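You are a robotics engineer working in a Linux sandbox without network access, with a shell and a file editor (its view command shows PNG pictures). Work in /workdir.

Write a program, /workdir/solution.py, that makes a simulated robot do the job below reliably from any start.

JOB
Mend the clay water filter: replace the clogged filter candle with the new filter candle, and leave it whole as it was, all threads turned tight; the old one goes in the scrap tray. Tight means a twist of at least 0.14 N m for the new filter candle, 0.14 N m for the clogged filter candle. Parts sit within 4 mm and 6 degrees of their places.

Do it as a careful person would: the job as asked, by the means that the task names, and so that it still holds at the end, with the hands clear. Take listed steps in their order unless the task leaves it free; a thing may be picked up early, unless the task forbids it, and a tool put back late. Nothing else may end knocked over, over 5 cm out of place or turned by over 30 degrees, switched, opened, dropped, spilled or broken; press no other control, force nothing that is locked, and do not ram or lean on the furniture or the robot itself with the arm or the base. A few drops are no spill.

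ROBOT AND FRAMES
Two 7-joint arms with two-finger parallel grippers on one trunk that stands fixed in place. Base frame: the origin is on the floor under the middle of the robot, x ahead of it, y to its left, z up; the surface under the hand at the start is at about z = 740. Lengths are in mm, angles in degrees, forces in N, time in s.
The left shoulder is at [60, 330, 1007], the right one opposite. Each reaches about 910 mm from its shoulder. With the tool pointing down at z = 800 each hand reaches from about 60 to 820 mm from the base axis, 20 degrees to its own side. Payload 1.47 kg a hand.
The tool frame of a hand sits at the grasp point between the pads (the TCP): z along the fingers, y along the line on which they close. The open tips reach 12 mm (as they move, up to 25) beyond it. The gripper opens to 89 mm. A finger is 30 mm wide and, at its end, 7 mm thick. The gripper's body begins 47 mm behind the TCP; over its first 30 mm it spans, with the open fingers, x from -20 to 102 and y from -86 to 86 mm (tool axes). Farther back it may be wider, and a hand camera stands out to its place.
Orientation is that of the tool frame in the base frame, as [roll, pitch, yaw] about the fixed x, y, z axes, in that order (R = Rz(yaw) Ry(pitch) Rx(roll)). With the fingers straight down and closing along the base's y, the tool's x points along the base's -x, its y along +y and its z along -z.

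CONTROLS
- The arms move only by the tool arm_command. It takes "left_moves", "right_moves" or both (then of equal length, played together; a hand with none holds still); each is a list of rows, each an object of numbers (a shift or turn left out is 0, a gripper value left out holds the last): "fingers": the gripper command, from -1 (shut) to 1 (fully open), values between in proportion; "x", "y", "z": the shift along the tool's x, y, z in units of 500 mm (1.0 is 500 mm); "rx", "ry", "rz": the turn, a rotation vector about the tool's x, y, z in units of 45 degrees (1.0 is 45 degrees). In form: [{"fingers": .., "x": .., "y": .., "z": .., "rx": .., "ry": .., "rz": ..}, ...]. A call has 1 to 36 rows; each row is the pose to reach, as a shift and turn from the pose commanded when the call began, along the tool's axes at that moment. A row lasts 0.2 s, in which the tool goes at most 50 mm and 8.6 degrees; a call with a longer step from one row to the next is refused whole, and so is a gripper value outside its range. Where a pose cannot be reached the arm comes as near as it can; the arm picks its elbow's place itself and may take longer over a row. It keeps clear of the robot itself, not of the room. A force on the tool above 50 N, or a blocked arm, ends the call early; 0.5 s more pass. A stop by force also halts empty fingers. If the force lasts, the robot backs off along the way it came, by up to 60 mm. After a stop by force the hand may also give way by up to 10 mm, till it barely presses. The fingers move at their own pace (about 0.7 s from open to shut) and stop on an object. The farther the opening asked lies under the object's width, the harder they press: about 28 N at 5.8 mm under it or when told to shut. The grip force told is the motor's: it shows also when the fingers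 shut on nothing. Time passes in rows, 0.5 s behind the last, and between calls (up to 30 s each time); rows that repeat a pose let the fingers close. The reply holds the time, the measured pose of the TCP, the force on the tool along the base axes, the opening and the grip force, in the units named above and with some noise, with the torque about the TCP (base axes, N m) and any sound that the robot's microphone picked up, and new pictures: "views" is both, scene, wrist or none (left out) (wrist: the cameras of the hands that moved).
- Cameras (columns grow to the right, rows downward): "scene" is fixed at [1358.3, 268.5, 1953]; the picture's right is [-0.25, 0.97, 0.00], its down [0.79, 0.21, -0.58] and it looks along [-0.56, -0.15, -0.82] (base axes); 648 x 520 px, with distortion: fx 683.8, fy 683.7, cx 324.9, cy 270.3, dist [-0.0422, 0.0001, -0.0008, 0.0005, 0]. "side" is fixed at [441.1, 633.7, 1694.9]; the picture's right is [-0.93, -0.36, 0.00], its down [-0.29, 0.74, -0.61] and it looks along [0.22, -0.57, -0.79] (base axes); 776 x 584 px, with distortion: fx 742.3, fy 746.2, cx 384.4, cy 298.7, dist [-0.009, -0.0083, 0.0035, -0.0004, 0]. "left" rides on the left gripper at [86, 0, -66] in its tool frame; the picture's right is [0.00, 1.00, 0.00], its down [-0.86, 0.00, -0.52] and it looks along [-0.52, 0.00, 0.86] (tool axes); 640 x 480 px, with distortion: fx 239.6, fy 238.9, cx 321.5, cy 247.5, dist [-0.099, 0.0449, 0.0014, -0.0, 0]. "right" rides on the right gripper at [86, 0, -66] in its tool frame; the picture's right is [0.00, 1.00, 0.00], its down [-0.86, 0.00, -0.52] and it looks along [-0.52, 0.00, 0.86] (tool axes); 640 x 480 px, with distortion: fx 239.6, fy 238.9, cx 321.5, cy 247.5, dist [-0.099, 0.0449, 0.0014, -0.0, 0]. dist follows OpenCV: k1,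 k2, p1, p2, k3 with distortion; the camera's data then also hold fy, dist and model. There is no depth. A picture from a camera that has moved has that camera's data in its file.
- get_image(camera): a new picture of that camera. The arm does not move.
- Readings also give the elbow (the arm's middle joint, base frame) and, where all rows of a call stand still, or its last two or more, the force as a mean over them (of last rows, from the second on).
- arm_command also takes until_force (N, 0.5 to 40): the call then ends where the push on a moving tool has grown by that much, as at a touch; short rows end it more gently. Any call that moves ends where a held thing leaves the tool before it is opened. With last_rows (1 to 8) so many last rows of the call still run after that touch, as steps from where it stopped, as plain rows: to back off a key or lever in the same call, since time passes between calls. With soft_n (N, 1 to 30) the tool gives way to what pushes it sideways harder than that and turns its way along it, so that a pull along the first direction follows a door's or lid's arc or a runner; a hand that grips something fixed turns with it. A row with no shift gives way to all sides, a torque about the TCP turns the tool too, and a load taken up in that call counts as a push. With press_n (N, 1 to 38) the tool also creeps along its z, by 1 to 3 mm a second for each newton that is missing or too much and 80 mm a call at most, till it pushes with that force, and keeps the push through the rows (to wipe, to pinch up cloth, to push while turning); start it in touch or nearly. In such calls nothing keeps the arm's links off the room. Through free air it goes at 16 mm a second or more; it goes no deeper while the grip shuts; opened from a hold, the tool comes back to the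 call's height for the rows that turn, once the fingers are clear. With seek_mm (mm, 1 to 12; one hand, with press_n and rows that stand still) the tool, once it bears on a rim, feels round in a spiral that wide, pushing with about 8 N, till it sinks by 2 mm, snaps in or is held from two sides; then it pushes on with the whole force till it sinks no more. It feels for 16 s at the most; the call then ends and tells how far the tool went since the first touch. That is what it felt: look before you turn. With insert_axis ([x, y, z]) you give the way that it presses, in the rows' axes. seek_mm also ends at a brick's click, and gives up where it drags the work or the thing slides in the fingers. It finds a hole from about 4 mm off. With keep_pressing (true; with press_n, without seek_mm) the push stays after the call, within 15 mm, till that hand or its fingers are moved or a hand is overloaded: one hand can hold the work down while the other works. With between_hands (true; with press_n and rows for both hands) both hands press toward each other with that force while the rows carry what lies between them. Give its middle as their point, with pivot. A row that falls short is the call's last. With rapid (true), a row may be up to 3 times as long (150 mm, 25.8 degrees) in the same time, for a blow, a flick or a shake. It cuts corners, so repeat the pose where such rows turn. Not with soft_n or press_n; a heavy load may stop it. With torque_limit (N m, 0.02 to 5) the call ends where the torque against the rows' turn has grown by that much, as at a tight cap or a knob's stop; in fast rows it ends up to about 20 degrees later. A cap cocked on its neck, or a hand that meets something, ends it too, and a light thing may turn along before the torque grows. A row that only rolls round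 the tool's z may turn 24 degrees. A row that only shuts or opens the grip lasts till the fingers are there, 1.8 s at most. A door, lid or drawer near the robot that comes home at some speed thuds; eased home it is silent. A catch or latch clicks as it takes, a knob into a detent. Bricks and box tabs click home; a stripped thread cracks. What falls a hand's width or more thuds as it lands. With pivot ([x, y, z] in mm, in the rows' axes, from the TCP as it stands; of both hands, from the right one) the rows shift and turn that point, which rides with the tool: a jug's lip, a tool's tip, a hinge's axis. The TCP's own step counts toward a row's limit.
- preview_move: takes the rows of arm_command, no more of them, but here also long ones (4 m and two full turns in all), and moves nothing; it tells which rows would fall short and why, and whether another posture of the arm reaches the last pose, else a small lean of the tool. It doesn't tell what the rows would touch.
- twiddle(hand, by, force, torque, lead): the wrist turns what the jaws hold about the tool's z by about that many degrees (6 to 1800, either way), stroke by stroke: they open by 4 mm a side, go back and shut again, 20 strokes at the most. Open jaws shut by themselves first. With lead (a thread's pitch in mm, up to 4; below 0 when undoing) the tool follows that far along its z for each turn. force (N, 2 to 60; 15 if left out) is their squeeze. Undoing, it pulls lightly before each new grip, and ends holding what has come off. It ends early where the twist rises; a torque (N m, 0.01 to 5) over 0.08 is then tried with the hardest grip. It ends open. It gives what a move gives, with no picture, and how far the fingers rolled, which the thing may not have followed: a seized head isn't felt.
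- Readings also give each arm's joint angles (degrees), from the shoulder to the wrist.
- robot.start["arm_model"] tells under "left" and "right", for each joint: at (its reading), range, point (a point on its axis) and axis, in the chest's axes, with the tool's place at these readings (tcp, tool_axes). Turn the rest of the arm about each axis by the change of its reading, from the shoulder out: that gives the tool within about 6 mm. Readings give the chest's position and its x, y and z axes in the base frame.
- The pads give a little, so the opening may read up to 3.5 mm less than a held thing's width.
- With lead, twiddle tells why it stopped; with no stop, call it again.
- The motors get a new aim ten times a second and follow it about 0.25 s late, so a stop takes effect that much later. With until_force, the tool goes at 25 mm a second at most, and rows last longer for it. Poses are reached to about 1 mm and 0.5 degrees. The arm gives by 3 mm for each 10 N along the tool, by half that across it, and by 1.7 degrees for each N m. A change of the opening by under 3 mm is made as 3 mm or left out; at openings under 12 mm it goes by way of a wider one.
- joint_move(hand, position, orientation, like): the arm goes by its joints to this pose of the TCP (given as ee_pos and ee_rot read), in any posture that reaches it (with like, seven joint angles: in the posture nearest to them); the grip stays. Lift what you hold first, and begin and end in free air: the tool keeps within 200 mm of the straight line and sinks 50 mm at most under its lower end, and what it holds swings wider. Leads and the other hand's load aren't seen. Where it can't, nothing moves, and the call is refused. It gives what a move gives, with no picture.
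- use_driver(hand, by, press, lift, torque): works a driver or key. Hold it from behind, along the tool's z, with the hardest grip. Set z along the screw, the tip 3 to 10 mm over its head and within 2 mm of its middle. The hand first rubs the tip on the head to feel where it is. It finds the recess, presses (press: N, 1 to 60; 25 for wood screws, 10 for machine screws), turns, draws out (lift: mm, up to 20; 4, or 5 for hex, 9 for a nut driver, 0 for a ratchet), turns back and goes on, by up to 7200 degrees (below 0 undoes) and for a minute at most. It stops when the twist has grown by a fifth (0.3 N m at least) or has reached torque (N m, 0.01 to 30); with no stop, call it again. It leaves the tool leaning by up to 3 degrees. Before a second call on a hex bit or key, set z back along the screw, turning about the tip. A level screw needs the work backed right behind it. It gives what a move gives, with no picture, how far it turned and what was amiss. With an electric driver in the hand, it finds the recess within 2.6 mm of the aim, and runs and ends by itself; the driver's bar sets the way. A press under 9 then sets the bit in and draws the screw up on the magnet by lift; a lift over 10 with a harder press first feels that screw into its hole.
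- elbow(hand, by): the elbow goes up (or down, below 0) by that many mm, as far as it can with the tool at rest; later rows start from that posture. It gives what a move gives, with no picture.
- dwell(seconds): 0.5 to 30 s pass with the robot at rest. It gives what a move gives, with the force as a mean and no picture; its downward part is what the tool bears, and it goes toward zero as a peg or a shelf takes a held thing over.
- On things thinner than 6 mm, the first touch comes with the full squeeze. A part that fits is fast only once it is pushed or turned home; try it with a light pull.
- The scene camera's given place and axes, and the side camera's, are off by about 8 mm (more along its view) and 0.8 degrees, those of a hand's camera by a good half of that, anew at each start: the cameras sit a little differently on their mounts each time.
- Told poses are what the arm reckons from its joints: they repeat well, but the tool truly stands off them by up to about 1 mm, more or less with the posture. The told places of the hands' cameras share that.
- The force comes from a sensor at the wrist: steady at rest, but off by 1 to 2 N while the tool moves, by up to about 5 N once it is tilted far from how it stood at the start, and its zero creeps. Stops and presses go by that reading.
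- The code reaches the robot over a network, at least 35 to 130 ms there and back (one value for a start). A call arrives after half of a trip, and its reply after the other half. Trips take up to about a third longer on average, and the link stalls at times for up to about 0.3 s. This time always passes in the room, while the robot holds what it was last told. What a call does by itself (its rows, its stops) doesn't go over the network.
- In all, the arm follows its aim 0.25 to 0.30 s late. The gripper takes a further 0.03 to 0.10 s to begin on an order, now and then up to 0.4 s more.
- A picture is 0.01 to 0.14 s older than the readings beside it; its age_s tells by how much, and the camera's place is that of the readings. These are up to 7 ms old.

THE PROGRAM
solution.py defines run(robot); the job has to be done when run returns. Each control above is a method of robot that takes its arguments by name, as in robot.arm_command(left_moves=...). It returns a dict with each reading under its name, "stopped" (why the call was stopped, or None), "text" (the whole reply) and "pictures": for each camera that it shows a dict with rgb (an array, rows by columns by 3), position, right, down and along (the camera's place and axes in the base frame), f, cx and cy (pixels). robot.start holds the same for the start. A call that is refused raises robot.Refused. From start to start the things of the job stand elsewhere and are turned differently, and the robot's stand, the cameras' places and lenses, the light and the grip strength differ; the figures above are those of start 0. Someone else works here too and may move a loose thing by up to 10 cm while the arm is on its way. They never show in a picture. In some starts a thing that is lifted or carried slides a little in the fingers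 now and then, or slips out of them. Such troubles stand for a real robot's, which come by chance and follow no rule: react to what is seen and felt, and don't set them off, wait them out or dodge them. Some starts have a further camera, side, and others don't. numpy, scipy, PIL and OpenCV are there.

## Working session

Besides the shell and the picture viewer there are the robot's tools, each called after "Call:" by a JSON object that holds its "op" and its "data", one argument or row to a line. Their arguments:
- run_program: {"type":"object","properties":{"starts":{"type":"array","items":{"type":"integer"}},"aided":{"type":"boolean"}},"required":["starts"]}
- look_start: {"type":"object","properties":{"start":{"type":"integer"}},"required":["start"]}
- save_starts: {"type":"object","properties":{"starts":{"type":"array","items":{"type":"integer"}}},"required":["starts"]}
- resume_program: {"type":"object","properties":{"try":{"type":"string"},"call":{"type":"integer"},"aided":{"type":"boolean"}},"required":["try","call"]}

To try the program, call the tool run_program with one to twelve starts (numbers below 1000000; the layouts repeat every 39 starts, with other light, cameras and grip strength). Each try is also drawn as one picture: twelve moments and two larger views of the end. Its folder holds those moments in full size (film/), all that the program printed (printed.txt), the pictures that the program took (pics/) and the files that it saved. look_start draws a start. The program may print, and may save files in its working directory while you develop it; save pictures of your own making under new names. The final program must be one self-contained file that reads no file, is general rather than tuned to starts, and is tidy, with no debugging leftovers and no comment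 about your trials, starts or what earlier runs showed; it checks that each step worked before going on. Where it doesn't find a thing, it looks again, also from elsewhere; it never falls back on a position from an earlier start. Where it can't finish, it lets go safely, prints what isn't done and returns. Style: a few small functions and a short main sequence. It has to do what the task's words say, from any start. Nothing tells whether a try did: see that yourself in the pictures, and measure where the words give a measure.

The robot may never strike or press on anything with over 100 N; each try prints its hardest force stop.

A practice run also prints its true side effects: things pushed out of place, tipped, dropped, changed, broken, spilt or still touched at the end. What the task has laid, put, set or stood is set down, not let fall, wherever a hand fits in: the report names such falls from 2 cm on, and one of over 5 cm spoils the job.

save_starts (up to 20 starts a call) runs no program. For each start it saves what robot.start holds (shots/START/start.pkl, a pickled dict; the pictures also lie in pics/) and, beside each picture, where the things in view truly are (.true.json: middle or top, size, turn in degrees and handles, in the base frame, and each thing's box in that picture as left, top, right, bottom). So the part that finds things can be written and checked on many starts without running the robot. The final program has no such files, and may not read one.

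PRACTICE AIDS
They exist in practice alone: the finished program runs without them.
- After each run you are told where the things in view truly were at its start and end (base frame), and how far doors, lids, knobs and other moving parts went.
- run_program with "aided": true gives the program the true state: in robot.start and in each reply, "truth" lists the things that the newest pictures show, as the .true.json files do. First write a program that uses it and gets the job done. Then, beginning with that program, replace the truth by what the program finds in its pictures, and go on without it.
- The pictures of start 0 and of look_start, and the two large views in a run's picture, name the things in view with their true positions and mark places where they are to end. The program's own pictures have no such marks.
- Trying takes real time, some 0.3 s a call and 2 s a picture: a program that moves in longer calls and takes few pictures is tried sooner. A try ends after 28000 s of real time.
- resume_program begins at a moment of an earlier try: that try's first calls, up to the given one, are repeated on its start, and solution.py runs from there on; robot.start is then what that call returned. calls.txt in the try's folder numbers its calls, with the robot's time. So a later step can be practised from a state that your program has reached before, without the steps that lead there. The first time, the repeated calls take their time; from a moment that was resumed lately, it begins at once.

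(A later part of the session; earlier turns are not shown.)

```bash
cd /workdir/runs; cut -c1-190 009_start0/log.txt | sed -n '134,250p' | sed 's/ el\[[^]]*\]//'
```

```text
> fit_new
#91 [161] r n13  p[620.4 -221.6 896.9] r[-179.8 -0.1 11.1] F[-0.1 0.2 -0.1] Mz-0.01 g88.7 q7 12  
#92 image right no readings
   spot new candle True [0.8] [676.1 -209.7 766.0] ax[-0.688, -0.725, -0.025] yaw 46.5 T[676.0, -210.0, 766.0] y-133.0 t91
#93 image right no readings
   spot block True [1.0] [520.5 -239.1 749.1] ax[0.001, 0.0, 1.0] yaw 0.1 T[520.0, -240.0, 749.0] y-90.0 t0
> pick_candle new candle
#94 [167] r n22  p[659.7 -226.8 863.1] r[180.0 21.4 -133.3] F[-0.6 -0.4 -0.1] Mz-0.02 g88.7 q7 129  
#95 [168] r n2  p[660.6 -225.9 830.5] r[-179.9 21.5 -133.8] F[-0.2 -0.2 -0.1] Mz-0.01 g88.7 q7 128  
#96 image right no readings
   spot new candle True [0.83] [677.7 -208.3 765.7] ax[-0.69, -0.723, -0.025] yaw 46.4 T[676.0, -210.0, 766.0] y-133.0 t91
> take new candle
#97 [169] r n1  p[660.6 -226.0 830.5] r[-179.9 21.5 -133.8] F[-0.2 -0.2 -0.3] Mz-0.01 g65.9 q7 128  
#98 [171] r n4  p[653.2 -234.7 801.9] r[180.0 21.2 -133.3] F[-0.2 -0.1 0.1] Mz-0.01 g65.5 q7 126  
#99 [173] r n7 {'until_force': 6} p[662.4 -225.2 770.2] r[-179.9 21.6 -133.8] F[-0.3 -0.1 0.1] Mz-0.02 g65.5 q7 126  
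#100 [174] r n1  p[662.5 -225.0 770.1] r[-179.9 21.6 -133.7] F[0.4 0.1 -0.1] Mz-0.02 g49.6 q7 126  
#101 [176] r n5  p[662.2 -224.3 795.0] r[180.0 21.5 -133.7] F[-0.1 0.0 -1.7] Mz-0.02 g49.6 q7 127  
> stand_in_block
#102 [181] r n22  p[485.5 -247.2 938.5] r[180.0 2.1 -3.5] F[-0.3 0.4 -1.7] Mz0.01 g49.6 q7 12  
#103 [183] r n5  p[467.1 -249.6 879.5] r[179.9 0.2 11.0] F[0.0 0.1 -1.5] Mz-0.01 g49.6 q7 -1  
#104 image right no readings
   spot block True [1.0] [519.8 -239.5 749.1] ax[0.001, 0.0, 1.0] yaw 0.1 T[520.0, -240.0, 749.0] y-90.0 t0
#105 image right no readings
   hold new candle [0.67, 0.65, 0.54, 0.65] change [-1.6 -0.0 0.0 -0.0 -1.5 -0.0] [446.2 -253.7 867.7] tilt 71.7 T[449.0, -253.0, 868.0] y-168.0 t70
> choose
#106 preview every row is in reach
< choose 100
#107 [188] r n19  p[520.5 -243.9 849.3] r[179.3 -71.6 100.7] F[-0.7 -0.7 -1.5] Mz-0.13 g49.6 q7 -148  
#108 image right no readings
   hold new candle [0.46, 0.43, 0.3, 0.28] change [0.1 0.0 -0.3 -0.0 0.0 -0.0] [519.8 -239.6 825.6] tilt 0.3 T[520.0, -239.0, 829.0] y-79.0 t2
#109 [189] r n2  p[520.4 -243.8 834.6] r[-179.6 -71.4 99.6] F[-0.6 -0.6 -1.0] Mz-0.11 g49.6 q7 -148  
> touch_down
#110 [191] r n12 {'until_force': 3.5} p[520.8 -243.6 816.5] r[-179.6 -71.4 99.6] F[-0.9 -0.5 0.7] Mz-0.15 g49.6 q7 -150 stopped in row 10 (right hand): the force on the t
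< touch_down -2.2618731225963984
#111 [193] r n1  p[520.8 -243.6 816.5] r[-179.6 -71.4 99.6] F[-0.9 -0.6 0.4] Mz-0.15 g88.7 q7 -150  
#112 [194] r n3  p[529.7 -295.2 834.4] r[-179.6 -71.4 99.6] F[-0.9 -0.3 0.4] Mz-0.14 g88.7 q7 -148  
#113 [199] r n21  p[461.4 -251.2 922.3] r[-179.8 -0.4 11.2] F[0.0 0.3 -0.3] Mz-0.01 g88.7 q7 -6  
#114 image right no readings
   spot new candle True [0.74] [519.7 -237.1 792.9] ax[0.001, 0.002, 1.0] yaw 100.0 T[520.0, -237.0, 795.0] y-79.0 t0
#115 image right no readings
   spot block True [0.59, 0.59, 0.25, 0.45, 0.15] [519.8 -239.0 749.1] ax[0.001, 0.0, 1.0] yaw 0.1 T[520.0, -240.0, 749.0] y-90.0 t0
> pick_candle new candle
#116 [201] r n5  p[519.5 -236.9 887.4] r[-179.8 0.1 11.2] F[-0.2 0.2 -0.5] Mz-0.01 g88.7 q7 4  
#117 image right no readings
   spot new candle True [0.52, 0.76] [518.6 -237.2 791.4] ax[0.026, -0.002, 1.0] yaw 100.0 T[520.0, -237.0, 795.0] y-79.0 t0
> take new candle
#118 [202] r n1  p[519.3 -237.0 887.5] r[-179.8 0.1 11.2] F[-0.2 0.1 -0.4] Mz-0.01 g65.5 q7 4  
#119 [203] r n4  p[520.4 -238.0 861.5] r[-179.9 1.6 11.6] F[-0.1 0.4 0.0] Mz-0.01 g65.5 q7 6  
#120 [205] r n7 {'until_force': 6} p[519.3 -236.3 826.6] r[-180.0 1.6 11.6] F[0.0 0.4 -0.1] Mz0.0 g65.5 q7 9  
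#121 [206] r n2 {'until_force': 6} p[519.8 -237.6 825.9] r[-179.1 1.1 11.1] F[0.0 0.3 -0.1] Mz0.0 g65.5 q7 8  
#122 [208] r n1  p[519.6 -237.4 826.1] r[-179.2 1.1 11.1] F[-0.1 0.6 0.0] Mz0.0 g50.0 q7 8  
#123 [210] r n5  p[519.3 -238.0 851.2] r[-179.1 1.1 11.1] F[-0.3 0.1 -1.8] Mz-0.01 g50.0 q7 6  
> screw_in
#124 [213] r n12  p[633.7 -48.0 977.0] r[180.0 0.2 26.4] F[-0.1 0.4 -1.6] Mz-0.01 g50.0 q7 12  
#125 image right no readings
   spot jar True [0.39, 0.97, 0.39, 0.33, 0.22] [629.7 -48.9 807.7] ax[0.001, 0.0, 1.0] yaw -0.0 T[630.0, -50.0, 808.0] y-90.0 t0
#126 image right no readings
   hold new candle [0.89, 0.64, 0.86, 0.87] change [0.6 0.0 -1.9 -0.0 0.2 0.0] [634.2 -47.8 944.2] tilt 0.1 T[634.0, -48.0, 946.0] y-64.0 t1
#127 [218] r n23  p[630.2 -48.9 975.3] r[-179.8 0.0 175.9] F[0.1 0.4 -1.5] Mz0.0 g50.0 q7 -130  
#128 [223] r n12 {'until_force': 6} p[630.8 -49.4 870.4] r[-179.9 0.5 176.4] F[-0.1 0.3 -1.4] Mz0.0 g50.0 q7 -127  
#129 image right no readings
   hold new candle [0.84, 0.84, 0.86, 0.84] change [-0.1 -0.1 0.1 -0.0 -0.1 -0.0] [630.6 -49.5 837.5] tilt 0.4 T[630.0, -49.0, 839.0] y86.0 t1
#130 [224] r n2  p[629.9 -48.8 859.3] r[179.8 0.1 176.3] F[0.1 0.0 -1.6] Mz-0.01 g50.0 q7 -126  
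> touch_down
#131 [226] r n9 {'until_force': 3.5} p[630.7 -49.4 849.4] r[179.9 0.1 176.3] F[0.3 0.4 -1.7] Mz-0.01 g50.0 q7 -126 stopped in row 6 (right hand): the force on the tool ch
< touch_down -1.2495657813552725
#132 [231] r n22 {'press_n': 5, 'torque_limit': 0.15} p[630.4 -48.6 846.7] r[179.9 0.0 -124.0] F[-1.6 -1.4 3.0] Mz0.02 g50.0 q7 150  
> thread_holds
#133 [232] r n2  p[630.4 -48.6 846.7] r[179.9 0.0 -123.9] F[-0.8 -0.7 2.5] Mz-0.04 g50.0 q7 150  
#134 [233] r n2  p[630.3 -48.6 846.8] r[179.9 0.1 -123.9] F[3.9 1.5 -1.7] Mz-0.03 g50.0 q7 150  
#135 [234] r n2  p[630.4 -48.6 846.8] r[179.9 0.0 -123.9] F[1.7 1.0 -3.6] Mz-0.03 g50.0 q7 150  
#136 [235] r n2  p[630.4 -48.6 846.8] r[179.9 0.0 -123.9] F[1.2 1.0 -7.1] Mz-0.02 g50.0 q7 150  
< thread_holds True
> tighten
#137 [237] r n1  p[630.6 -48.5 847.1] r[179.9 0.1 -123.9] F[-0.2 0.3 -0.1] Mz-0.01 g65.9 q7 150  
#138 [241] r n15  p[630.5 -48.9 849.2] r[179.6 0.1 176.4] F[-0.2 0.1 -0.1] Mz-0.01 g65.9 q7 -128  
#139 [242] r n1  p[630.6 -49.4 849.5] r[179.8 0.1 176.3] F[-0.1 -2.4 0.2] Mz0.01 g49.6 q7 -128  
#140 [243] r n2  p[630.6 -49.4 849.5] r[179.8 0.1 176.3] F[-0.1 -2.3 0.2] Mz0.01 g49.6 q7 -128  
#141 [250] r n32 {'press_n': 5, 'torque_limit': 0.08} p[630.3 -48.9 846.7] r[179.8 0.1 -124.0] F[-2.1 -1.8 4.7] Mz0.02 g49.6 q7 148  
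#142 [252] r n1  p[630.3 -48.9 846.7] r[179.8 0.1 -124.0] F[-0.1 0.3 -0.2] Mz0.0 g65.9 q7 148  
#143 [255] r n15  p[630.8 -49.2 844.3] r[179.8 0.3 176.4] F[0.0 0.3 0.0] Mz-0.01 g65.9 q7 -130  
#144 [257] r n1  p[630.6 -49.6 844.4] r[-180.0 0.2 176.3] F[-0.1 -2.3 0.5] Mz0.01 g49.6 q7 -130  
#145 [258] r n2  p[630.6 -49.6 844.4] r[-180.0 0.2 176.3] F[-0.1 -0.6 0.0] Mz-0.02 g49.6 q7 -130  
#146 [267] r n32 {'press_n': 5, 'torque_limit': 0.08} p[630.3 -48.7 841.4] r[-180.0 0.0 -123.5] F[-3.1 -1.3 5.9] Mz0.02 g49.6 q7 146  
#147 [268] r n1  p[630.2 -48.7 841.4] r[-180.0 0.0 -123.5] F[-0.1 0.0 -0.1] Mz-0.01 g65.5 q7 146  
#148 [272] r n15  p[630.3 -48.9 838.1] r[179.8 -0.2 176.5] F[-0.2 0.5 0.2] Mz-0.01 g65.5 q7 -131  
#149 [274] r n1  p[630.1 -49.3 838.1] r[179.8 -0.1 176.4] F[-0.3 0.3 0.0] Mz-0.01 g50.0 q7 -131  
#150 [275] r n2  p[630.1 -49.3 838.1] r[179.8 -0.1 176.4] F[-0.2 0.4 -0.1] Mz-0.01 g50.0 q7 -131  
#151 [279] r n32 {'press_n': 5, 'torque_limit': 0.08} p[630.2 -49.1 836.4] r[179.8 0.0 19.1] F[-0.6 0.4 0.1] Mz-0.1 g50.0 q7 14 stopped in row 17 (right hand): the torque
#152 [280] r n16 {'press_n': 5, 'torque_limit': 0.08} p[630.2 -49.1 836.4] r[179.8 0.0 14.8] F[0.0 0.4 0.1] Mz-0.08 g50.0 q7 18 stopped in row 2 (right hand): the torque 
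#153 [281] r n15 {'press_n': 5, 'torque_limit': 0.08} p[630.2 -49.1 836.4] r[179.8 0.0 14.0] F[-0.1 0.5 0.6] Mz-0.11 g50.0 q7 18 stopped in row 2 (right hand): the torque
#154 [282] r n15 {'press_n': 5, 'torque_limit': 0.08} p[630.2 -49.1 836.4] r[179.8 0.0 12.6] F[-0.4 0.4 0.7] Mz-0.1 g50.0 q7 19 stopped in row 2 (right hand): the torque 
#155 [283] r n15 {'press_n': 5, 'torque_limit': 0.08} p[630.2 -49.1 836.4] r[179.8 0.0 11.5] F[-0.2 0.3 0.8] Mz-0.07 g50.0 q7 20 stopped in row 2 (right hand): the torque
#156 [284] r n15 {'press_n': 5, 'torque_limit': 0.08} p[630.2 -49.1 836.3] r[179.8 0.0 9.1] F[-0.1 0.5 0.7] Mz-0.14 g50.0 q7 22 stopped in row 2 (right hand): the torque 
#157 [284] r n15 {'press_n': 5, 'torque_limit': 0.08} p[630.2 -49.1 836.3] r[179.8 0.0 7.7] F[-0.6 0.5 0.9] Mz-0.13 g50.0 q7 24 stopped in row 2 (right hand): the torque 
#158 [285] r n15 {'press_n': 5, 'torque_limit': 0.08} p[630.2 -49.1 836.3] r[179.8 0.0 6.5] F[0.4 0.5 0.1] Mz-0.17 g50.0 q7 25 stopped in row 2 (right hand): the torque g
#159 [286] r n15 {'press_n': 5, 'torque_limit': 0.08} p[630.3 -49.1 836.3] r[179.8 0.0 4.3] F[0.1 0.5 1.0] Mz-0.16 g50.0 q7 27 stopped in row 2 (right hand): the torque g
#160 [287] r n14 {'press_n': 5, 'torque_limit': 0.08} p[630.3 -49.1 836.2] r[179.8 0.0 2.4] F[0.5 0.1 0.4] Mz-0.19 g50.0 q7 28 stopped in row 2 (right hand): the torque g
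#161 [288] r n14 {'press_n': 5, 'torque_limit': 0.08} p[630.3 -49.1 836.2] r[179.8 0.0 0.8] F[0.1 0.7 0.2] Mz-0.18 g50.0 q7 30 stopped in row 2 (right hand): the torque g
#162 [289] r n14 {'press_n': 5, 'torque_limit': 0.08} p[630.5 -49.0 836.2] r[179.9 0.0 -1.2] F[0.7 1.4 0.2] Mz-0.17 g50.0 q7 32 stopped in row 2 (right hand): the torque 
#163 [290] r n14 {'press_n': 5, 'torque_limit': 0.08} p[630.6 -48.9 836.1] r[179.9 -0.1 -1.5] F[-0.4 0.6 1.0] Mz-0.09 g50.0 q7 32 stopped in row 2 (right hand): the torqu
#164 [291] r n14 {'press_n': 5, 'torque_limit': 0.08} p[630.6 -48.9 836.1] r[179.9 -0.1 -2.7] F[0.2 1.0 0.1] Mz-0.22 g50.0 q7 33 stopped in row 2 (right hand): the torque
#165 [292] r n14 {'press_n': 5, 'torque_limit': 0.08} p[630.6 -48.9 836.1] r[179.9 -0.1 -4.4] F[0.2 0.7 0.4] Mz-0.18 g50.0 q7 34 stopped in row 2 (right hand): the torque
#166 [292] r n13 {'press_n': 5, 'torque_limit': 0.08} p[630.9 -48.9 836.1] r[179.9 -0.2 -4.8] F[0.8 0.8 0.4] Mz-0.16 g49.6 q7 35 stopped in row 2 (right hand): the torque
#167 [293] r n13 {'press_n': 5, 'torque_limit': 0.08} p[630.9 -48.9 836.1] r[179.9 -0.2 -6.1] F[0.4 0.4 0.4] Mz-0.21 g49.6 q7 36 stopped in row 2 (right hand): the torque
#168 [294] r n13 {'press_n': 5, 'torque_limit': 0.08} p[631.1 -49.0 836.1] r[179.9 -0.2 -7.7] F[0.3 0.8 0.1] Mz-0.18 g49.6 q7 38 stopped in row 2 (right hand): the torque
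#169 [295] r n13 {'press_n': 5, 'torque_limit': 0.08} p[631.4 -49.0 836.1] r[180.0 -0.2 -9.1] F[1.2 0.9 0.1] Mz-0.19 g49.2 q7 39 stopped in row 2 (right hand): the torque
#170 [296] r n13 {'press_n': 5, 'torque_limit': 0.08} p[631.5 -49.0 836.0] r[180.0 -0.3 -10.7] F[0.6 0.9 0.2] Mz-0.2 g49.2 q7 40 stopped in row 2 (right hand): the torque
#171 [297] r n13 {'press_n': 5, 'torque_limit': 0.08} p[631.6 -48.9 836.0] r[179.9 -0.3 -11.3] F[0.3 0.8 0.6] Mz-0.18 g49.6 q7 41 stopped in row 2 (right hand): the torqu
#172 [298] r n13 {'press_n': 5, 'torque_limit': 0.08} p[631.5 -48.9 835.9] r[179.9 -0.3 -13.0] F[-0.1 0.7 0.1] Mz-0.2 g49.6 q7 42 stopped in row 2 (right hand): the torqu
#173 [299] r n13 {'press_n': 5, 'torque_limit': 0.08} p[631.5 -48.8 835.9] r[179.9 -0.3 -14.9] F[0.4 0.6 0.0] Mz-0.19 g49.6 q7 44 stopped in row 2 (right hand): the torqu
#174 [300] r n12 {'press_n': 5, 'torque_limit': 0.08} p[631.8 -48.5 835.8] r[-180.0 -0.3 -16.9] F[1.3 1.5 -0.2] Mz-0.18 g49.6 q7 46 stopped in row 2 (right hand): the tor
#175 [300] r n12 {'press_n': 5, 'torque_limit': 0.08} p[631.9 -48.4 835.8] r[179.9 -0.4 -18.7] F[0.6 1.1 0.1] Mz-0.19 g49.6 q7 48 stopped in row 2 (right hand): the torqu
#176 [301] r n12 {'press_n': 5, 'torque_limit': 0.08} p[631.9 -48.4 835.7] r[179.9 -0.4 -20.6] F[0.1 1.1 -0.1] Mz-0.18 g49.6 q7 49 stopped in row 2 (right hand): the torq
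#177 [302] r n12 {'press_n': 5, 'torque_limit': 0.08} p[631.9 -48.2 835.6] r[180.0 -0.3 -21.9] F[-0.1 1.5 0.0] Mz-0.19 g49.6 q7 50 stopped in row 2 (right hand): the torq
#178 [303] r n12 {'press_n': 5, 'torque_limit': 0.08} p[632.0 -48.1 835.6] r[180.0 -0.4 -22.5] F[0.2 1.2 0.2] Mz-0.2 g49.6 q7 51 stopped in row 2 (right hand): the torque
#179 [304] r n12 {'press_n': 5, 'torque_limit': 0.08} p[632.0 -48.1 835.6] r[-180.0 -0.4 -23.9] F[-0.2 0.9 0.1] Mz-0.2 g49.6 q7 52 stopped in row 2 (right hand): the torq
```

```bash
cd /workdir/runs; for s in 2 3; do echo == $s; cut -c1-175 009_start$s/log.txt | sed -n '/> tighten/,/< tighten/p' | sed 's/ el\[[^]]*\]//' | awk '{a[NR]=$0} END{for(i=1;i<=NR;i++) if((i>11&&i<22)||i>NR-8) print a[i]; print NR}'; done; sed -n '/#151 /,+1p' 009_start0/log.txt | head -1 | cut -c150-400
```

```text
== 2
#152 [290] r n1  p[629.8 -49.6 840.7] r[180.0 0.3 -123.6] F[-0.4 0.2 0.0] Mz0.0 g66.0 q7 148  
#153 [294] r n15  p[630.3 -49.4 837.6] r[179.8 0.7 175.9] F[-0.6 0.1 0.2] Mz0.0 g66.0 q7 -128  
#154 [296] r n1  p[630.2 -49.5 837.8] r[179.9 0.7 175.8] F[-0.4 0.0 0.4] Mz0.0 g49.2 q7 -128  
#155 [297] r n2  p[630.2 -49.5 837.8] r[179.9 0.7 175.8] F[-0.6 0.2 0.1] Mz0.0 g49.2 q7 -128  
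#156 [303] r n32 {'press_n': 5, 'torque_limit': 0.08} p[628.8 -50.0 836.5] r[179.8 -0.5 15.1] F[-0.6 0.2 0.6] Mz-0.1 g49.2 q7 20 stopped in row 19 (right h
#157 [304] r n15 {'press_n': 5, 'torque_limit': 0.08} p[628.8 -50.0 836.4] r[179.8 -0.5 12.6] F[-0.4 0.3 0.7] Mz-0.14 g49.2 q7 22 stopped in row 2 (right h
#158 [305] r n15 {'press_n': 5, 'torque_limit': 0.08} p[628.8 -50.0 836.4] r[179.8 -0.5 11.8] F[0.1 0.4 0.5] Mz-0.12 g49.2 q7 22 stopped in row 2 (right ha
#159 [306] r n15 {'press_n': 5, 'torque_limit': 0.08} p[628.8 -50.0 836.4] r[179.8 -0.5 11.1] F[0.0 0.4 0.3] Mz-0.12 g49.2 q7 23 stopped in row 2 (right ha
#160 [307] r n15 {'press_n': 5, 'torque_limit': 0.08} p[628.8 -49.9 836.4] r[179.8 -0.5 10.4] F[0.0 0.4 1.0] Mz-0.08 g49.2 q7 24 stopped in row 2 (right ha
#161 [307] r n15 {'press_n': 5, 'torque_limit': 0.08} p[628.8 -49.9 836.4] r[179.8 -0.5 9.5] F[-0.5 0.0 0.9] Mz-0.17 g49.2 q7 24 stopped in row 2 (right ha
#484 [602] r n3 {'press_n': 5, 'torque_limit': 0.08} p[639.0 -24.2 823.4] r[-179.8 -1.0 -113.7] F[-0.3 0.3 0.7] Mz-0.23 g49.2 q7 135 stopped in row 2 (righ
#485 [603] r n3 {'press_n': 5, 'torque_limit': 0.08} p[639.0 -24.2 823.4] r[-179.8 -1.0 -114.4] F[-0.1 0.2 0.8] Mz-0.24 g49.2 q7 135 stopped in row 2 (righ
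#486 [604] r n1  p[639.0 -24.2 823.4] r[-179.8 -1.0 -113.8] F[-0.1 0.0 0.4] Mz0.0 g65.7 q7 135  
#487 [608] r n14  p[639.3 -24.0 823.6] r[-178.9 -0.1 176.9] F[0.0 -0.3 0.4] Mz0.0 g65.7 q7 -134  
#488 [610] r n1  p[639.3 -20.3 824.7] r[-179.3 0.0 176.9] F[2.8 5.9 0.5] Mz0.13 g49.5 q7 -134  
#489 [610] r n2  p[639.3 -20.3 824.7] r[-179.3 0.0 176.9] F[1.1 3.5 0.5] Mz0.15 g49.5 q7 -134  
#490 [612] r n4 {'press_n': 8} p[639.3 -20.2 824.7] r[-179.3 -0.1 173.9] F[-3.0 0.2 9.2] Mz0.52 g49.5 q7 -131  
< tighten 1184.0000000000007
351
== 3
#191 [348] r n1  p[630.3 -49.3 842.0] r[-179.9 0.5 -124.4] F[-0.4 0.7 0.3] Mz0.01 g66.0 q7 142  ['hardest press of base, trunk or arm so far: 63 N', 'stops
#192 [352] r n15  p[631.2 -49.3 839.0] r[179.9 1.1 175.5] F[-0.1 1.0 0.4] Mz0.0 g66.0 q7 -134  ['hardest press of base, trunk or arm so far: 63 N', 'stops 
#193 [353] r n1  p[631.2 -50.0 838.9] r[180.0 1.1 175.6] F[1.0 -1.4 0.4] Mz0.02 g50.2 q7 -134  ['hardest press of base, trunk or arm so far: 63 N', 'stops 
#194 [354] r n2  p[631.2 -50.0 838.9] r[180.0 1.1 175.6] F[0.3 -0.2 0.4] Mz0.0 g50.2 q7 -134  ['hardest press of base, trunk or arm so far: 63 N', 'stops s
#195 [360] r n32 {'press_n': 5, 'torque_limit': 0.08} p[627.9 -50.4 837.6] r[179.9 -0.4 13.0] F[-1.2 0.3 0.2] Mz-0.08 g50.2 q7 15 stopped in row 18 (right 
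#196 [360] r n15 {'press_n': 5, 'torque_limit': 0.08} p[627.8 -50.3 837.6] r[179.8 -0.4 10.5] F[-0.2 0.6 1.1] Mz-0.08 g50.2 q7 18 stopped in row 2 (right h
#197 [361] r n15 {'press_n': 5, 'torque_limit': 0.08} p[627.8 -50.2 837.6] r[179.8 -0.4 8.3] F[-0.7 -0.8 1.8] Mz-0.15 g50.2 q7 20 stopped in row 2 (right h
#198 [362] r n15 {'press_n': 5, 'torque_limit': 0.08} p[627.8 -50.2 837.6] r[179.8 -0.4 7.8] F[-0.3 0.2 1.1] Mz-0.14 g50.2 q7 20 stopped in row 2 (right ha
#199 [363] r n15 {'press_n': 5, 'torque_limit': 0.08} p[627.8 -50.1 837.5] r[179.8 -0.4 5.8] F[0.4 0.5 0.6] Mz-0.15 g50.2 q7 22 stopped in row 2 (right han
#200 [364] r n15 {'press_n': 5, 'torque_limit': 0.08} p[627.8 -50.1 837.5] r[179.9 -0.4 5.1] F[0.2 0.7 0.9] Mz-0.12 g50.2 q7 23 stopped in row 2 (right han
#303 [451] r n4 {'press_n': 5, 'torque_limit': 0.08} p[630.5 -42.4 833.5] r[-179.6 -1.4 -101.8] F[-0.1 1.0 0.8] Mz-0.21 g49.5 q7 123 stopped in row 2 (righ
#304 [451] r n4 {'press_n': 5, 'torque_limit': 0.08} p[630.5 -42.2 833.5] r[-179.6 -1.4 -102.7] F[-0.1 1.8 0.7] Mz-0.16 g49.5 q7 124 stopped in row 2 (righ
#305 [452] r n4 {'press_n': 5, 'torque_limit': 0.08} p[630.6 -42.2 833.5] r[-179.6 -1.4 -103.7] F[0.0 1.2 0.6] Mz-0.18 g49.5 q7 125 stopped in row 2 (right
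#306 [453] r n4 {'press_n': 5, 'torque_limit': 0.08} p[630.6 -42.0 833.4] r[-179.6 -1.4 -104.3] F[-0.2 1.4 1.1] Mz-0.1 g49.5 q7 125 stopped in row 2 (right
#307 [454] r n4 {'press_n': 5, 'torque_limit': 0.08} p[630.5 -41.8 833.5] r[-179.6 -1.4 -105.1] F[-0.4 1.2 1.2] Mz-0.15 g49.5 q7 126 stopped in row 2 (righ
#308 [455] r n3 {'press_n': 5, 'torque_limit': 0.08} p[630.5 -41.6 833.5] r[-179.6 -1.5 -105.3] F[-0.1 0.8 1.4] Mz0.12 g49.5 q7 126 stopped in row 2 (right
#309 [456] r n4 {'press_n': 8} p[630.8 -41.7 833.4] r[-179.6 -1.5 -108.6] F[-4.2 -1.5 7.9] Mz0.26 g49.5 q7 129  ['hardest press of base, trunk or arm so fa
< tighten 883.6000000000003
131
topped in row 17 (right hand): the torque grew by the amount asked; the commanded pose is now the measured on 
```

```bash
cd /workdir/runs; for s in 2 3; do echo == $s; grep "^>\|^!\|^<\|^   " 009_start$s/log.txt | grep -v "thread_holds\|> touch_down\|> choose" | cut -c1-200; done
```

```text
== 2
> survey
   spot filter True [0.83, 0.81, 0.03, 0.03] [622.6 -54.4 838.9] ax[0.0, 0.0, 1.0] yaw -0.0 
   spot tray True [0.94, 0.47, 0.44, 0.94] [519.8 168.9 753.9] ax[0.0, 0.0, 1.0] yaw 89.1 T[515.0, 170.0, 754.0] y-90.0 t0
   spot block True [1.0, 0.45, 0.32, 0.3] [517.6 -241.2 749.1] ax[-0.001, 0.0, 1.0] yaw -0.1 T[520.0, -240.0, 749.0] y-90.0 t0
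   spot new candle True [0.96, 0.7, 0.5, 0.5, 0.26] [569.5 -336.5 766.2] ax[-0.721, 0.693, -0.024] yaw -43.8 T[571.0, -335.0, 766.0] y55.0 t91
> take_off lid
   spot lid True [0.85] [628.6 -47.5 902.7] ax[-0.001, 0.0, 1.0] yaw 0.0 T[630.0, -50.0, 903.0] y-90.0 t0
> take lid
   hold lid [0.97, 0.97, 1.0, 0.95] change [0.4 -0.0 -0.1 0.0 0.1 0.0] [670.0 400.2 800.3] tilt 0.0 T[672.0, 399.0, 801.0] y-90.0 t0
< touch_down -0.20636092922654825
   spot lid True [0.96] [670.4 400.6 774.9] ax[-0.002, -0.001, 1.0] yaw 0.2 T[672.0, 399.0, 775.0] y-90.0 t0
> take_off sieve
   spot sieve True [0.23, 0.97, 0.35, 0.28, 0.1, 0.13] [629.9 -49.1 877.6] ax[-0.001, 0.002, 1.0] yaw 0.0 T[630.0, -50.0, 878.0] y-90.0 t0
> take sieve
   hold sieve [0.68, 0.44, 0.26, 0.25] change [0.5 0.0 0.9 0.1 -0.5 0.0] [700.0 190.0 782.4] tilt 0.5 T[700.0, 190.0, 784.0] y-90.0 t0
< touch_down -1.4712172754982475
   spot sieve True [0.8] [700.5 191.0 756.1] ax[-0.001, -0.0, 1.0] yaw -0.1 T[701.0, 190.0, 757.0] y-90.0 t0
> scrap_old
> pick_candle clogged candle
   spot clogged candle True [0.39, 0.78] [630.7 -48.8 805.8] ax[-0.013, -0.023, 1.0] yaw -0.0 T[630.0, -50.0, 809.0] y-90.0 t0
> take clogged candle
> unscrew
   spot tray True [0.7] [515.2 170.1 753.8] ax[0.0, 0.0, 1.0] yaw 89.8 T[515.0, 170.0, 754.0] y-90.0 t0
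> lay_candle
< choose (60, 15)
   hold clogged candle [0.49, 0.23, 0.41, 0.48] change [-0.8 -0.2 0.0 0.1 -0.3 -0.0] [514.8 169.2 822.8] tilt 74.7 T[513.0, 168.0, 825.0] y-55.0 t73
< touch_down -2.0942312440735122
   spot clogged candle True [0.46, 0.57, 0.59, 0.93, 0.59, 0.57, 0.26, 0.15] [523.5 169.7 773.7] ax[-0.535, -0.837, -0.112] yaw 58.6 T[523.0, 169.0, 770.0] y-24.0 t91
> fit_new
   spot new candle True [0.83] [571.1 -335.4 766.0] ax[-0.721, 0.692, -0.025] yaw -43.8 T[571.0, -335.0, 766.0] y55.0 t91
   spot block True [0.98] [520.2 -240.4 749.1] ax[-0.0, 0.0, 1.0] yaw -0.3 T[520.0, -240.0, 749.0] y-90.0 t0
> pick_candle new candle
   spot new candle True [0.76] [572.5 -336.8 765.7] ax[-0.717, 0.697, -0.025] yaw -44.2 T[571.0, -335.0, 766.0] y55.0 t91
> take new candle
> stand_in_block
   spot block True [1.0] [519.6 -239.9 749.0] ax[-0.0, 0.0, 1.0] yaw -0.2 T[520.0, -240.0, 749.0] y-90.0 t0
   hold new candle [0.63, 0.3, 0.52, 0.41] change [-0.7 0.1 0.3 -0.0 -1.3 0.0] [445.6 -255.7 865.7] tilt 71.3 T[449.0, -255.0, 866.0] y-143.0 t70
< choose 100
   hold new candle [0.43, 0.41, 0.46, 0.43] change [0.0 0.0 0.0 0.0 0.0 -0.0] [519.4 -239.1 824.8] tilt 0.4 T[520.0, -239.0, 828.0] y-70.0 t2
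< touch_down -2.6585381612308083
   spot new candle True [0.72] [520.4 -238.5 792.4] ax[-0.003, 0.001, 1.0] yaw 99.9 T[520.0, -238.0, 795.0] y-70.0 t0
   spot block True [0.59, 0.59, 0.27, 0.45, 0.14] [520.1 -239.7 749.1] ax[-0.0, 0.0, 1.0] yaw -0.0 T[520.0, -240.0, 749.0] y-90.0 t0
> pick_candle new candle
   spot new candle True [0.5, 0.72] [518.9 -238.7 791.4] ax[0.023, -0.001, 1.0] yaw 99.9 T[520.0, -238.0, 795.0] y-70.0 t0
> take new candle
> screw_in
   spot jar False [0.26, 0.38, 0.17, 0.24, 0.27] [622.6 -54.4 808.0] ax[0.0, 0.0, 1.0] yaw 0.0 T[630.0, -49.0, 808.0] y-89.0 t0
> look_around jar
   spot jar False [0.33, 0.31, 0.37, 0.34, 0.31] [622.6 -54.4 808.0] ax[0.0, 0.0, 1.0] yaw 0.0 T[630.0, -49.0, 808.0] y-89.0 t0
   spot jar False [0.0, 0.22, 0.13, 0.26, 0.26] [622.6 -54.4 808.0] ax[0.0, 0.0, 1.0] yaw 0.0 
   spot jar True [0.3, 0.7, 0.4, 0.23, 0.2] [630.1 -47.2 808.1] ax[0.0, 0.001, 1.0] yaw -0.0 T[630.0, -49.0, 808.0] y-89.0 t0
   spot jar True [0.97] [629.4 -48.9 807.7] ax[0.001, 0.001, 1.0] yaw -0.0 T[630.0, -49.0, 808.0] y-89.0 t0
   hold new candle [0.86, 0.68, 0.82, 0.86] change [0.3 0.0 -1.6 -0.0 0.7 0.0] [638.9 -43.5 945.2] tilt 0.7 T[639.0, -43.0, 947.0] y-55.0 t1
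   hold new candle [0.91, 0.86, 0.86, 0.91] change [-0.0 -0.1 0.0 0.0 -0.2 -0.0] [629.8 -49.6 837.4] tilt 0.0 T[629.0, -50.0, 839.0] y95.0 t0
< touch_down -1.5347768256348218
> tighten
< tighten 1184.0000000000007
< screw_in 1483.9000000000005
> put_back sieve
   spot jar True [0.13, 0.56, 0.34, 0.26, 0.19] [639.5 -20.1 807.9] ax[0.003, 0.001, 1.0] yaw -0.0 T[641.0, -21.0, 808.0] y85.0 t0
   spot jar True [0.59, 0.54, 0.23, 0.28, 0.14] [639.9 -19.3 807.7] ax[0.003, -0.0, 1.0] yaw 0.0 T[641.0, -21.0, 808.0] y85.0 t0
   spot sieve True [0.82] [700.2 191.0 756.0] ax[-0.001, -0.002, 1.0] yaw -0.1 T[701.0, 190.0, 757.0] y-90.0 t0
> take sieve
   hold sieve [0.91, 0.55, 0.26, 0.45] change [0.5 -0.0 -0.2 0.1 -0.2 0.0] [639.8 -19.2 913.5] tilt 0.1 T[640.0, -19.0, 915.0] y-90.0 t0
< touch_down -0.9726730468620417
   spot sieve True [0.98] [639.7 -19.0 877.4] ax[-0.005, 0.002, 1.0] yaw -0.0 T[640.0, -20.0, 878.0] y-90.0 t0
> put_back lid
   spot jar True [0.68, 0.66, 0.22, 0.17, 0.2] [639.9 -19.5 807.8] ax[0.003, -0.001, 1.0] yaw 0.0 T[641.0, -21.0, 808.0] y85.0 t0
   spot lid True [0.98] [669.9 400.3 774.7] ax[-0.002, 0.0, 1.0] yaw 0.2 T[672.0, 399.0, 775.0] y-90.0 t0
> take lid
   hold lid [0.6, 0.23, 0.62, 0.6] change [1.0 -0.0 0.1 0.1 -0.7 0.0] [638.6 -19.3 942.3] tilt 0.7 T[640.0, -20.0, 943.0] y-90.0 t0
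< touch_down -0.1679645954775424
   spot lid True [0.75] [639.8 -18.6 902.6] ax[0.003, -0.002, 1.0] yaw 0.3 T[641.0, -20.0, 903.0] y-90.0 t0
== 3
> survey
   spot filter True [0.68, 0.68, 0.17, 0.14] [623.3 -53.6 839.0] ax[-0.0, 0.0, 1.0] yaw 0.0 T[630.0, -50.0, 808.0] y-90.0 t0
   spot tray True [0.66, 0.44, 0.44, 0.53] [517.4 167.2 754.0] ax[0.0, 0.0, 1.0] yaw 89.0 T[515.0, 170.0, 754.0] y-90.0 t0
   spot block True [1.0, 0.16, 0.23, 0.27] [517.9 -242.4 749.1] ax[-0.001, 0.0, 1.0] yaw -0.3 T[520.0, -240.0, 749.0] y-90.0 t0
   spot new candle True [0.87, 0.48, 0.48, 0.87, 0.28] [445.0 -120.0 766.2] ax[0.777, 0.63, -0.024] yaw -141.0 T[447.0, -116.0, 766.0] y40.0 t91
> take_off lid
   spot lid True [0.9] [629.7 -48.4 902.7] ax[-0.001, 0.002, 1.0] yaw 0.0 T[630.0, -50.0, 903.0] y-90.0 t0
> take lid
   hold lid [0.98, 0.98, 0.98, 1.0] change [-0.2 -0.3 0.4 0.3 0.2 0.0] [751.1 461.0 801.1] tilt 0.5 T[752.0, 460.0, 801.0] y-90.0 t1
< touch_down -0.38099731373267787
   spot lid True [1.0] [750.5 459.9 774.4] ax[-0.002, 0.003, 1.0] yaw -0.1 T[751.0, 459.0, 775.0] y-90.0 t0
> take_off sieve
   spot sieve True [0.25, 0.97, 0.25, 0.3, 0.25] [630.4 -50.1 877.6] ax[-0.004, 0.001, 1.0] yaw 0.0 T[630.0, -50.0, 878.0] y-90.0 t0
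> take sieve
   hold sieve [0.72, 0.48, 0.33, 0.38] change [-0.3 0.0 0.7 0.1 -0.0 0.0] [537.2 380.2 781.3] tilt 0.2 T[537.0, 380.0, 783.0] y-89.0 t0
< touch_down -1.7830203955832076
   spot sieve True [0.85] [541.0 380.2 755.8] ax[-0.005, 0.003, 1.0] yaw -0.2 T[541.0, 380.0, 757.0] y-90.0 t0
> scrap_old
> pick_candle clogged candle
   spot clogged candle True [0.41, 0.61, 0.63, 0.28, 0.15, 0.28] [630.9 -49.4 809.0] ax[-0.001, -0.001, 1.0] yaw -0.0 T[630.0, -50.0, 809.0] y-90.0 t0
> take clogged candle
> unscrew
   spot tray True [0.67, 0.67, 0.5, 0.27, 0.37] [515.2 170.1 753.9] ax[-0.0, 0.0, 1.0] yaw 89.5 T[515.0, 170.0, 754.0] y-90.0 t0
> lay_candle
< choose (60, 15)
   hold clogged candle [0.67, 0.69, 0.43, 0.64] change [-1.1 0.3 1.9 -0.1 -0.7 0.0] [517.0 171.4 823.5] tilt 74.5 T[517.0, 169.0, 825.0] y-51.0 t75
! SETBACK lay_candle the right hand could not get where it should
! SETBACK scrap_old the right hand could not get where it should
> let_go
> lay_candle
< choose (30, 20)
   hold clogged candle [0.82, 0.53, 0.83, 0.8] change [0.9 0.3 0.1 -0.1 -1.0 -0.0] [660.4 -569.2 802.0] tilt 69.1 T[659.0, -570.0, 804.0] y-86.0 t70
< touch_down -2.702130161660989
> scrap_old
> pick_candle clogged candle
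   spot clogged candle True [0.02, 0.65, 0.57, 0.65, 0.37, 0.43, 0.33, 0.33] [661.8 -588.4 766.2] ax[-0.877, -0.479, -0.024] yaw 28.6 T[663.0, -588.0, 766.0] y35.0 t91
   spot clogged candle True [0.8] [663.9 -587.4 765.7] ax[-0.883, -0.469, -0.024] yaw 28.0 T[663.0, -588.0, 766.0] y35.0 t91
> take clogged candle
   spot tray True [0.67, 0.67, 0.47, 0.27, 0.4] [515.0 169.8 753.8] ax[-0.001, 0.0, 1.0] yaw 89.6 T[515.0, 170.0, 754.0] y-90.0 t0
> lay_candle
< choose (240, 15)
   hold clogged candle [0.76, 0.76, 0.54, 0.76] change [-2.4 -0.1 1.9 0.0 0.3 0.0] [516.5 171.4 823.2] tilt 74.8 T[515.0, 169.0, 825.0] y-116.0 t75
< touch_down -2.430994060301032
   spot clogged candle True [0.41, 0.57, 0.61, 0.57, 0.59, 0.13, 0.22] [520.6 171.1 766.3] ax[-0.505, -0.863, -0.024] yaw 59.7 T[522.0, 171.0, 770.0] y142.0 t91
> fit_new
   spot new candle True [0.85] [452.2 -123.3 766.0] ax[0.769, 0.639, -0.025] yaw -140.3 T[453.0, -122.0, 766.0] y-46.0 t91
   spot block True [1.0] [518.7 -239.6 749.1] ax[-0.001, -0.001, 1.0] yaw -0.4 T[520.0, -240.0, 749.0] y-90.0 t0
> pick_candle new candle
   spot new candle True [0.67, 0.67, 0.48, 0.5, 0.22, 0.11] [451.9 -123.3 765.8] ax[0.77, 0.637, -0.027] yaw -140.4 T[453.0, -122.0, 766.0] y-46.0 t91
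> take new candle
> lay_candle
< choose (345, 0)
   hold new candle [0.66, 0.12, 0.58, 0.39] change [-1.2 -0.1 0.8 0.0 -0.4 -0.0] [657.0 -570.7 790.7] tilt 89.7 T[658.0, -571.0, 792.0] y75.0 t90
< touch_down -1.5095771631165462
   spot new candle True [0.76] [660.4 -570.9 765.5] ax[-0.966, 0.26, -0.001] yaw -94.2 T[661.0, -571.0, 766.0] y80.0 t91
   spot block True [0.97] [522.9 -239.2 749.1] ax[-0.001, -0.002, 1.0] yaw -0.3 T[520.0, -240.0, 749.0] y-90.0 t0
> pick_candle new candle
   spot new candle True [0.89] [662.4 -572.1 765.6] ax[-0.964, 0.266, -0.002] yaw -88.7 T[661.0, -571.0, 766.0] y80.0 t91
> take new candle
> stand_in_block
   spot block True [1.0] [519.9 -240.1 749.3] ax[0.0, -0.002, 1.0] yaw -0.4 T[520.0, -240.0, 749.0] y-90.0 t0
   hold new candle [0.57, 0.59, 0.46, 0.37] change [-0.8 0.1 0.5 -0.0 -2.0 -0.0] [449.3 -253.8 866.8] tilt 71.7 T[452.0, -253.0, 867.0] y-124.0 t71
< choose 100
   hold new candle [0.5, 0.46, 0.33, 0.24] change [0.2 -0.0 -0.4 -0.0 -0.7 -0.0] [519.8 -241.2 824.8] tilt 0.6 T[520.0, -240.0, 827.0] y-62.0 t1
< touch_down 7.571452828557312
< touch_down -2.128547171442733
   spot new candle True [0.74] [519.0 -240.3 793.2] ax[-0.001, -0.001, 1.0] yaw 100.3 T[519.0, -240.0, 795.0] y-63.0 t0
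   spot block True [0.59, 0.59, 0.32, 0.2, 0.23] [520.0 -239.2 749.4] ax[0.0, -0.002, 1.0] yaw -0.3 T[520.0, -239.0, 749.0] y-90.0 t0
> pick_candle new candle
   spot new candle True [0.54, 0.74, 0.5, 0.74, 0.22, 0.3, 0.28, 0.2] [518.3 -240.1 792.3] ax[0.035, -0.003, 0.999] yaw 0.0 T[519.0, -240.0, 795.0] y-63.0 t0
> take new candle
> screw_in
   spot jar True [0.29, 0.97, 0.36, 0.39, 0.26] [629.5 -49.1 807.6] ax[0.0, -0.0, 1.0] yaw 0.0 T[630.0, -50.0, 808.0] y-90.0 t0
   hold new candle [0.84, 0.6, 0.86, 0.8] change [-0.1 0.1 -1.1 -0.0 1.1 0.0] [632.0 -49.1 942.0] tilt 1.0 T[632.0, -49.0, 944.0] y-48.0 t2
   hold new candle [0.87, 0.8, 0.87, 0.85] change [0.0 -0.0 0.1 -0.0 -0.0 0.0] [629.9 -48.3 837.6] tilt 0.3 T[630.0, -48.0, 839.0] y103.0 t1
< touch_down -1.3334213782521829
> tighten
< tighten 883.6000000000003
< screw_in 1183.9000000000003
> put_back sieve
   spot jar True [0.71] [630.0 -44.2 807.5] ax[0.001, -0.0, 1.0] yaw 0.0 T[630.0, -45.0, 808.0] y-130.0 t0
   spot sieve True [0.83] [541.4 380.2 756.0] ax[-0.006, 0.003, 1.0] yaw -0.2 T[541.0, 380.0, 757.0] y-90.0 t0
> take sieve
   hold sieve [0.87, 0.48, 0.43, 0.4] change [-0.0 0.1 -0.1 -0.0 -0.1 0.0] [629.4 -44.5 914.2] tilt 0.1 T[629.0, -44.0, 916.0] y-90.0 t0
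< touch_down -0.7938679620114044
   spot sieve True [0.98] [630.7 -44.7 876.8] ax[-0.004, -0.001, 1.0] yaw 0.2 T[630.0, -44.0, 878.0] y-90.0 t0
> put_back lid
   spot jar True [0.66, 0.66, 0.26, 0.16, 0.1] [629.9 -44.1 807.5] ax[0.001, -0.0, 1.0] yaw 0.0 T[630.0, -45.0, 808.0] y-130.0 t0
   spot lid True [1.0] [750.3 459.9 774.5] ax[-0.004, 0.003, 1.0] yaw -0.1 T[751.0, 459.0, 775.0] y-90.0 t0
> take lid
   hold lid [0.67, 0.26, 0.64, 0.64] change [1.0 -0.1 0.1 0.0 -1.2 0.0] [628.6 -44.9 941.6] tilt 1.2 T[629.0, -45.0, 942.0] y-91.0 t0
< touch_down 0.17425886728528894
   spot lid True [0.83] [629.6 -43.5 902.8] ax[-0.002, 0.003, 1.0] yaw 0.2 T[630.0, -45.0, 903.0] y-90.0 t0
```

```bash
cd /workdir/runs; cut -c1-330 009_start3/log.txt | sed -n '/> lay_candle/,/> scrap_old/p' | head -24; cat 009_start3/printed.txt | tail; grep -n "hardest" 009_start*/log.txt | head -3 | cut -c1-500
```

```text
> lay_candle
> choose
#79 preview every row is in reach
< choose (60, 15)
#80 [145] r n15  p[496.2 133.9 835.9] r[-179.7 -75.1 59.6] F[1.7 -0.5 -1.8] Mz0.24 g50.2 q7 0 el[275, -183, 1152]  ['the right forearm leant on something, up to 12 N']
#81 image right no readings
   hold clogged candle [0.67, 0.69, 0.43, 0.64] change [-1.1 0.3 1.9 -0.1 -0.7 0.0] [517.0 171.4 823.5] tilt 74.5 T[517.0, 169.0, 825.0] y-51.0 t75
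#82 [146] r n2  p[496.5 134.6 839.0] r[177.4 -76.0 62.4] F[2.1 -0.6 -2.1] Mz0.32 g50.2 q7 0 el[273, -180, 1150] stopped in row 2 (right hand): the arm was blocked (forearm on something outside); the commanded pose is now t ['the right forearm leant on something, up to 68 N', 'hardest press of base, trunk or arm so far: 63 N', 's
! SETBACK lay_candle the right hand could not get where it should
! SETBACK scrap_old the right hand could not get where it should
> let_go
> lay_candle
> choose
#83 preview every row is in reach
< choose (30, 20)
#84 [152] r n22  p[617.0 -554.2 956.8] r[179.5 -70.8 31.8] F[1.6 -0.1 -1.6] Mz0.12 g50.2 q7 50 el[271, -473, 1161]  ['the right forearm leant on something, up to 26 N', 'hardest press of base, trunk or arm so far: 63 N', 'stops so far: 1']
#85 [153] r n6  p[624.5 -590.7 817.5] r[-179.1 -70.7 29.4] F[1.9 -0.4 -1.5] Mz0.19 g50.2 q7 44 el[287, -517, 1051]  ['hardest press of base, trunk or arm so far: 63 N', 'stops so far: 1']
#86 image right no readings
   hold clogged candle [0.82, 0.53, 0.83, 0.8] change [0.9 0.3 0.1 -0.1 -1.0 -0.0] [660.4 -569.2 802.0] tilt 69.1 T[659.0, -570.0, 804.0] y-86.0 t70
#87 [155] r n2  p[623.9 -591.8 808.1] r[179.5 -71.6 30.3] F[1.5 -0.6 -1.4] Mz0.18 g50.2 q7 42 el[287, -519, 1043]  ['hardest press of base, trunk or arm so far: 63 N', 'stops so far: 1']
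> touch_down
#88 [157] r n12 {'until_force': 3.5} p[623.7 -591.9 790.2] r[179.4 -71.7 30.3] F[1.8 -0.3 -0.2] Mz0.19 g50.2 q7 41 el[286, -522, 1028] stopped in row 11 (right hand): the force on the tool changed by as much as was asked; the commanded pose now  ['hardest press of base, trunk or arm so far: 63 N', 'stops so far: 1']
< touch_down -2.702130161660989
#89 [158] r n1  p[623.7 -591.9 790.3] r[179.4 -71.7 30.4] F[2.0 -0.4 0.3] Mz0.18 g66.0 q7 41 el[286, -522, 1028]  ['hardest press of base, trunk or arm so far: 63 N', 'stops so far: 1']
Setback: the right hand could not get where it should.
The filter is mended.
009_start3/log.txt:121:#82 [146] r n2  p[496.5 134.6 839.0] r[177.4 -76.0 62.4] F[2.1 -0.6 -2.1] Mz0.32 g50.2 q7 0 el[273, -180, 1150] stopped in row 2 (right hand): the arm was blocked (forearm on something outside); the commanded pose is now t ['the right forearm leant on something, up to 68 N', 'hardest press of base, trunk or arm so far: 63 N', 'stops so far: 1']
009_start3/log.txt:129:#84 [152] r n22  p[617.0 -554.2 956.8] r[179.5 -70.8 31.8] F[1.6 -0.1 -1.6] Mz0.12 g50.2 q7 50 el[271, -473, 1161]  ['the right forearm leant on something, up to 26 N', 'hardest press of base, trunk or arm so far: 63 N', 'stops so far: 1']
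009_start3/log.txt:130:#85 [153] r n6  p[624.5 -590.7 817.5] r[-179.1 -70.7 29.4] F[1.9 -0.4 -1.5] Mz0.19 g50.2 q7 44 el[287, -517, 1051]  ['hardest press of base, trunk or arm so far: 63 N', 'stops so far: 1']
```

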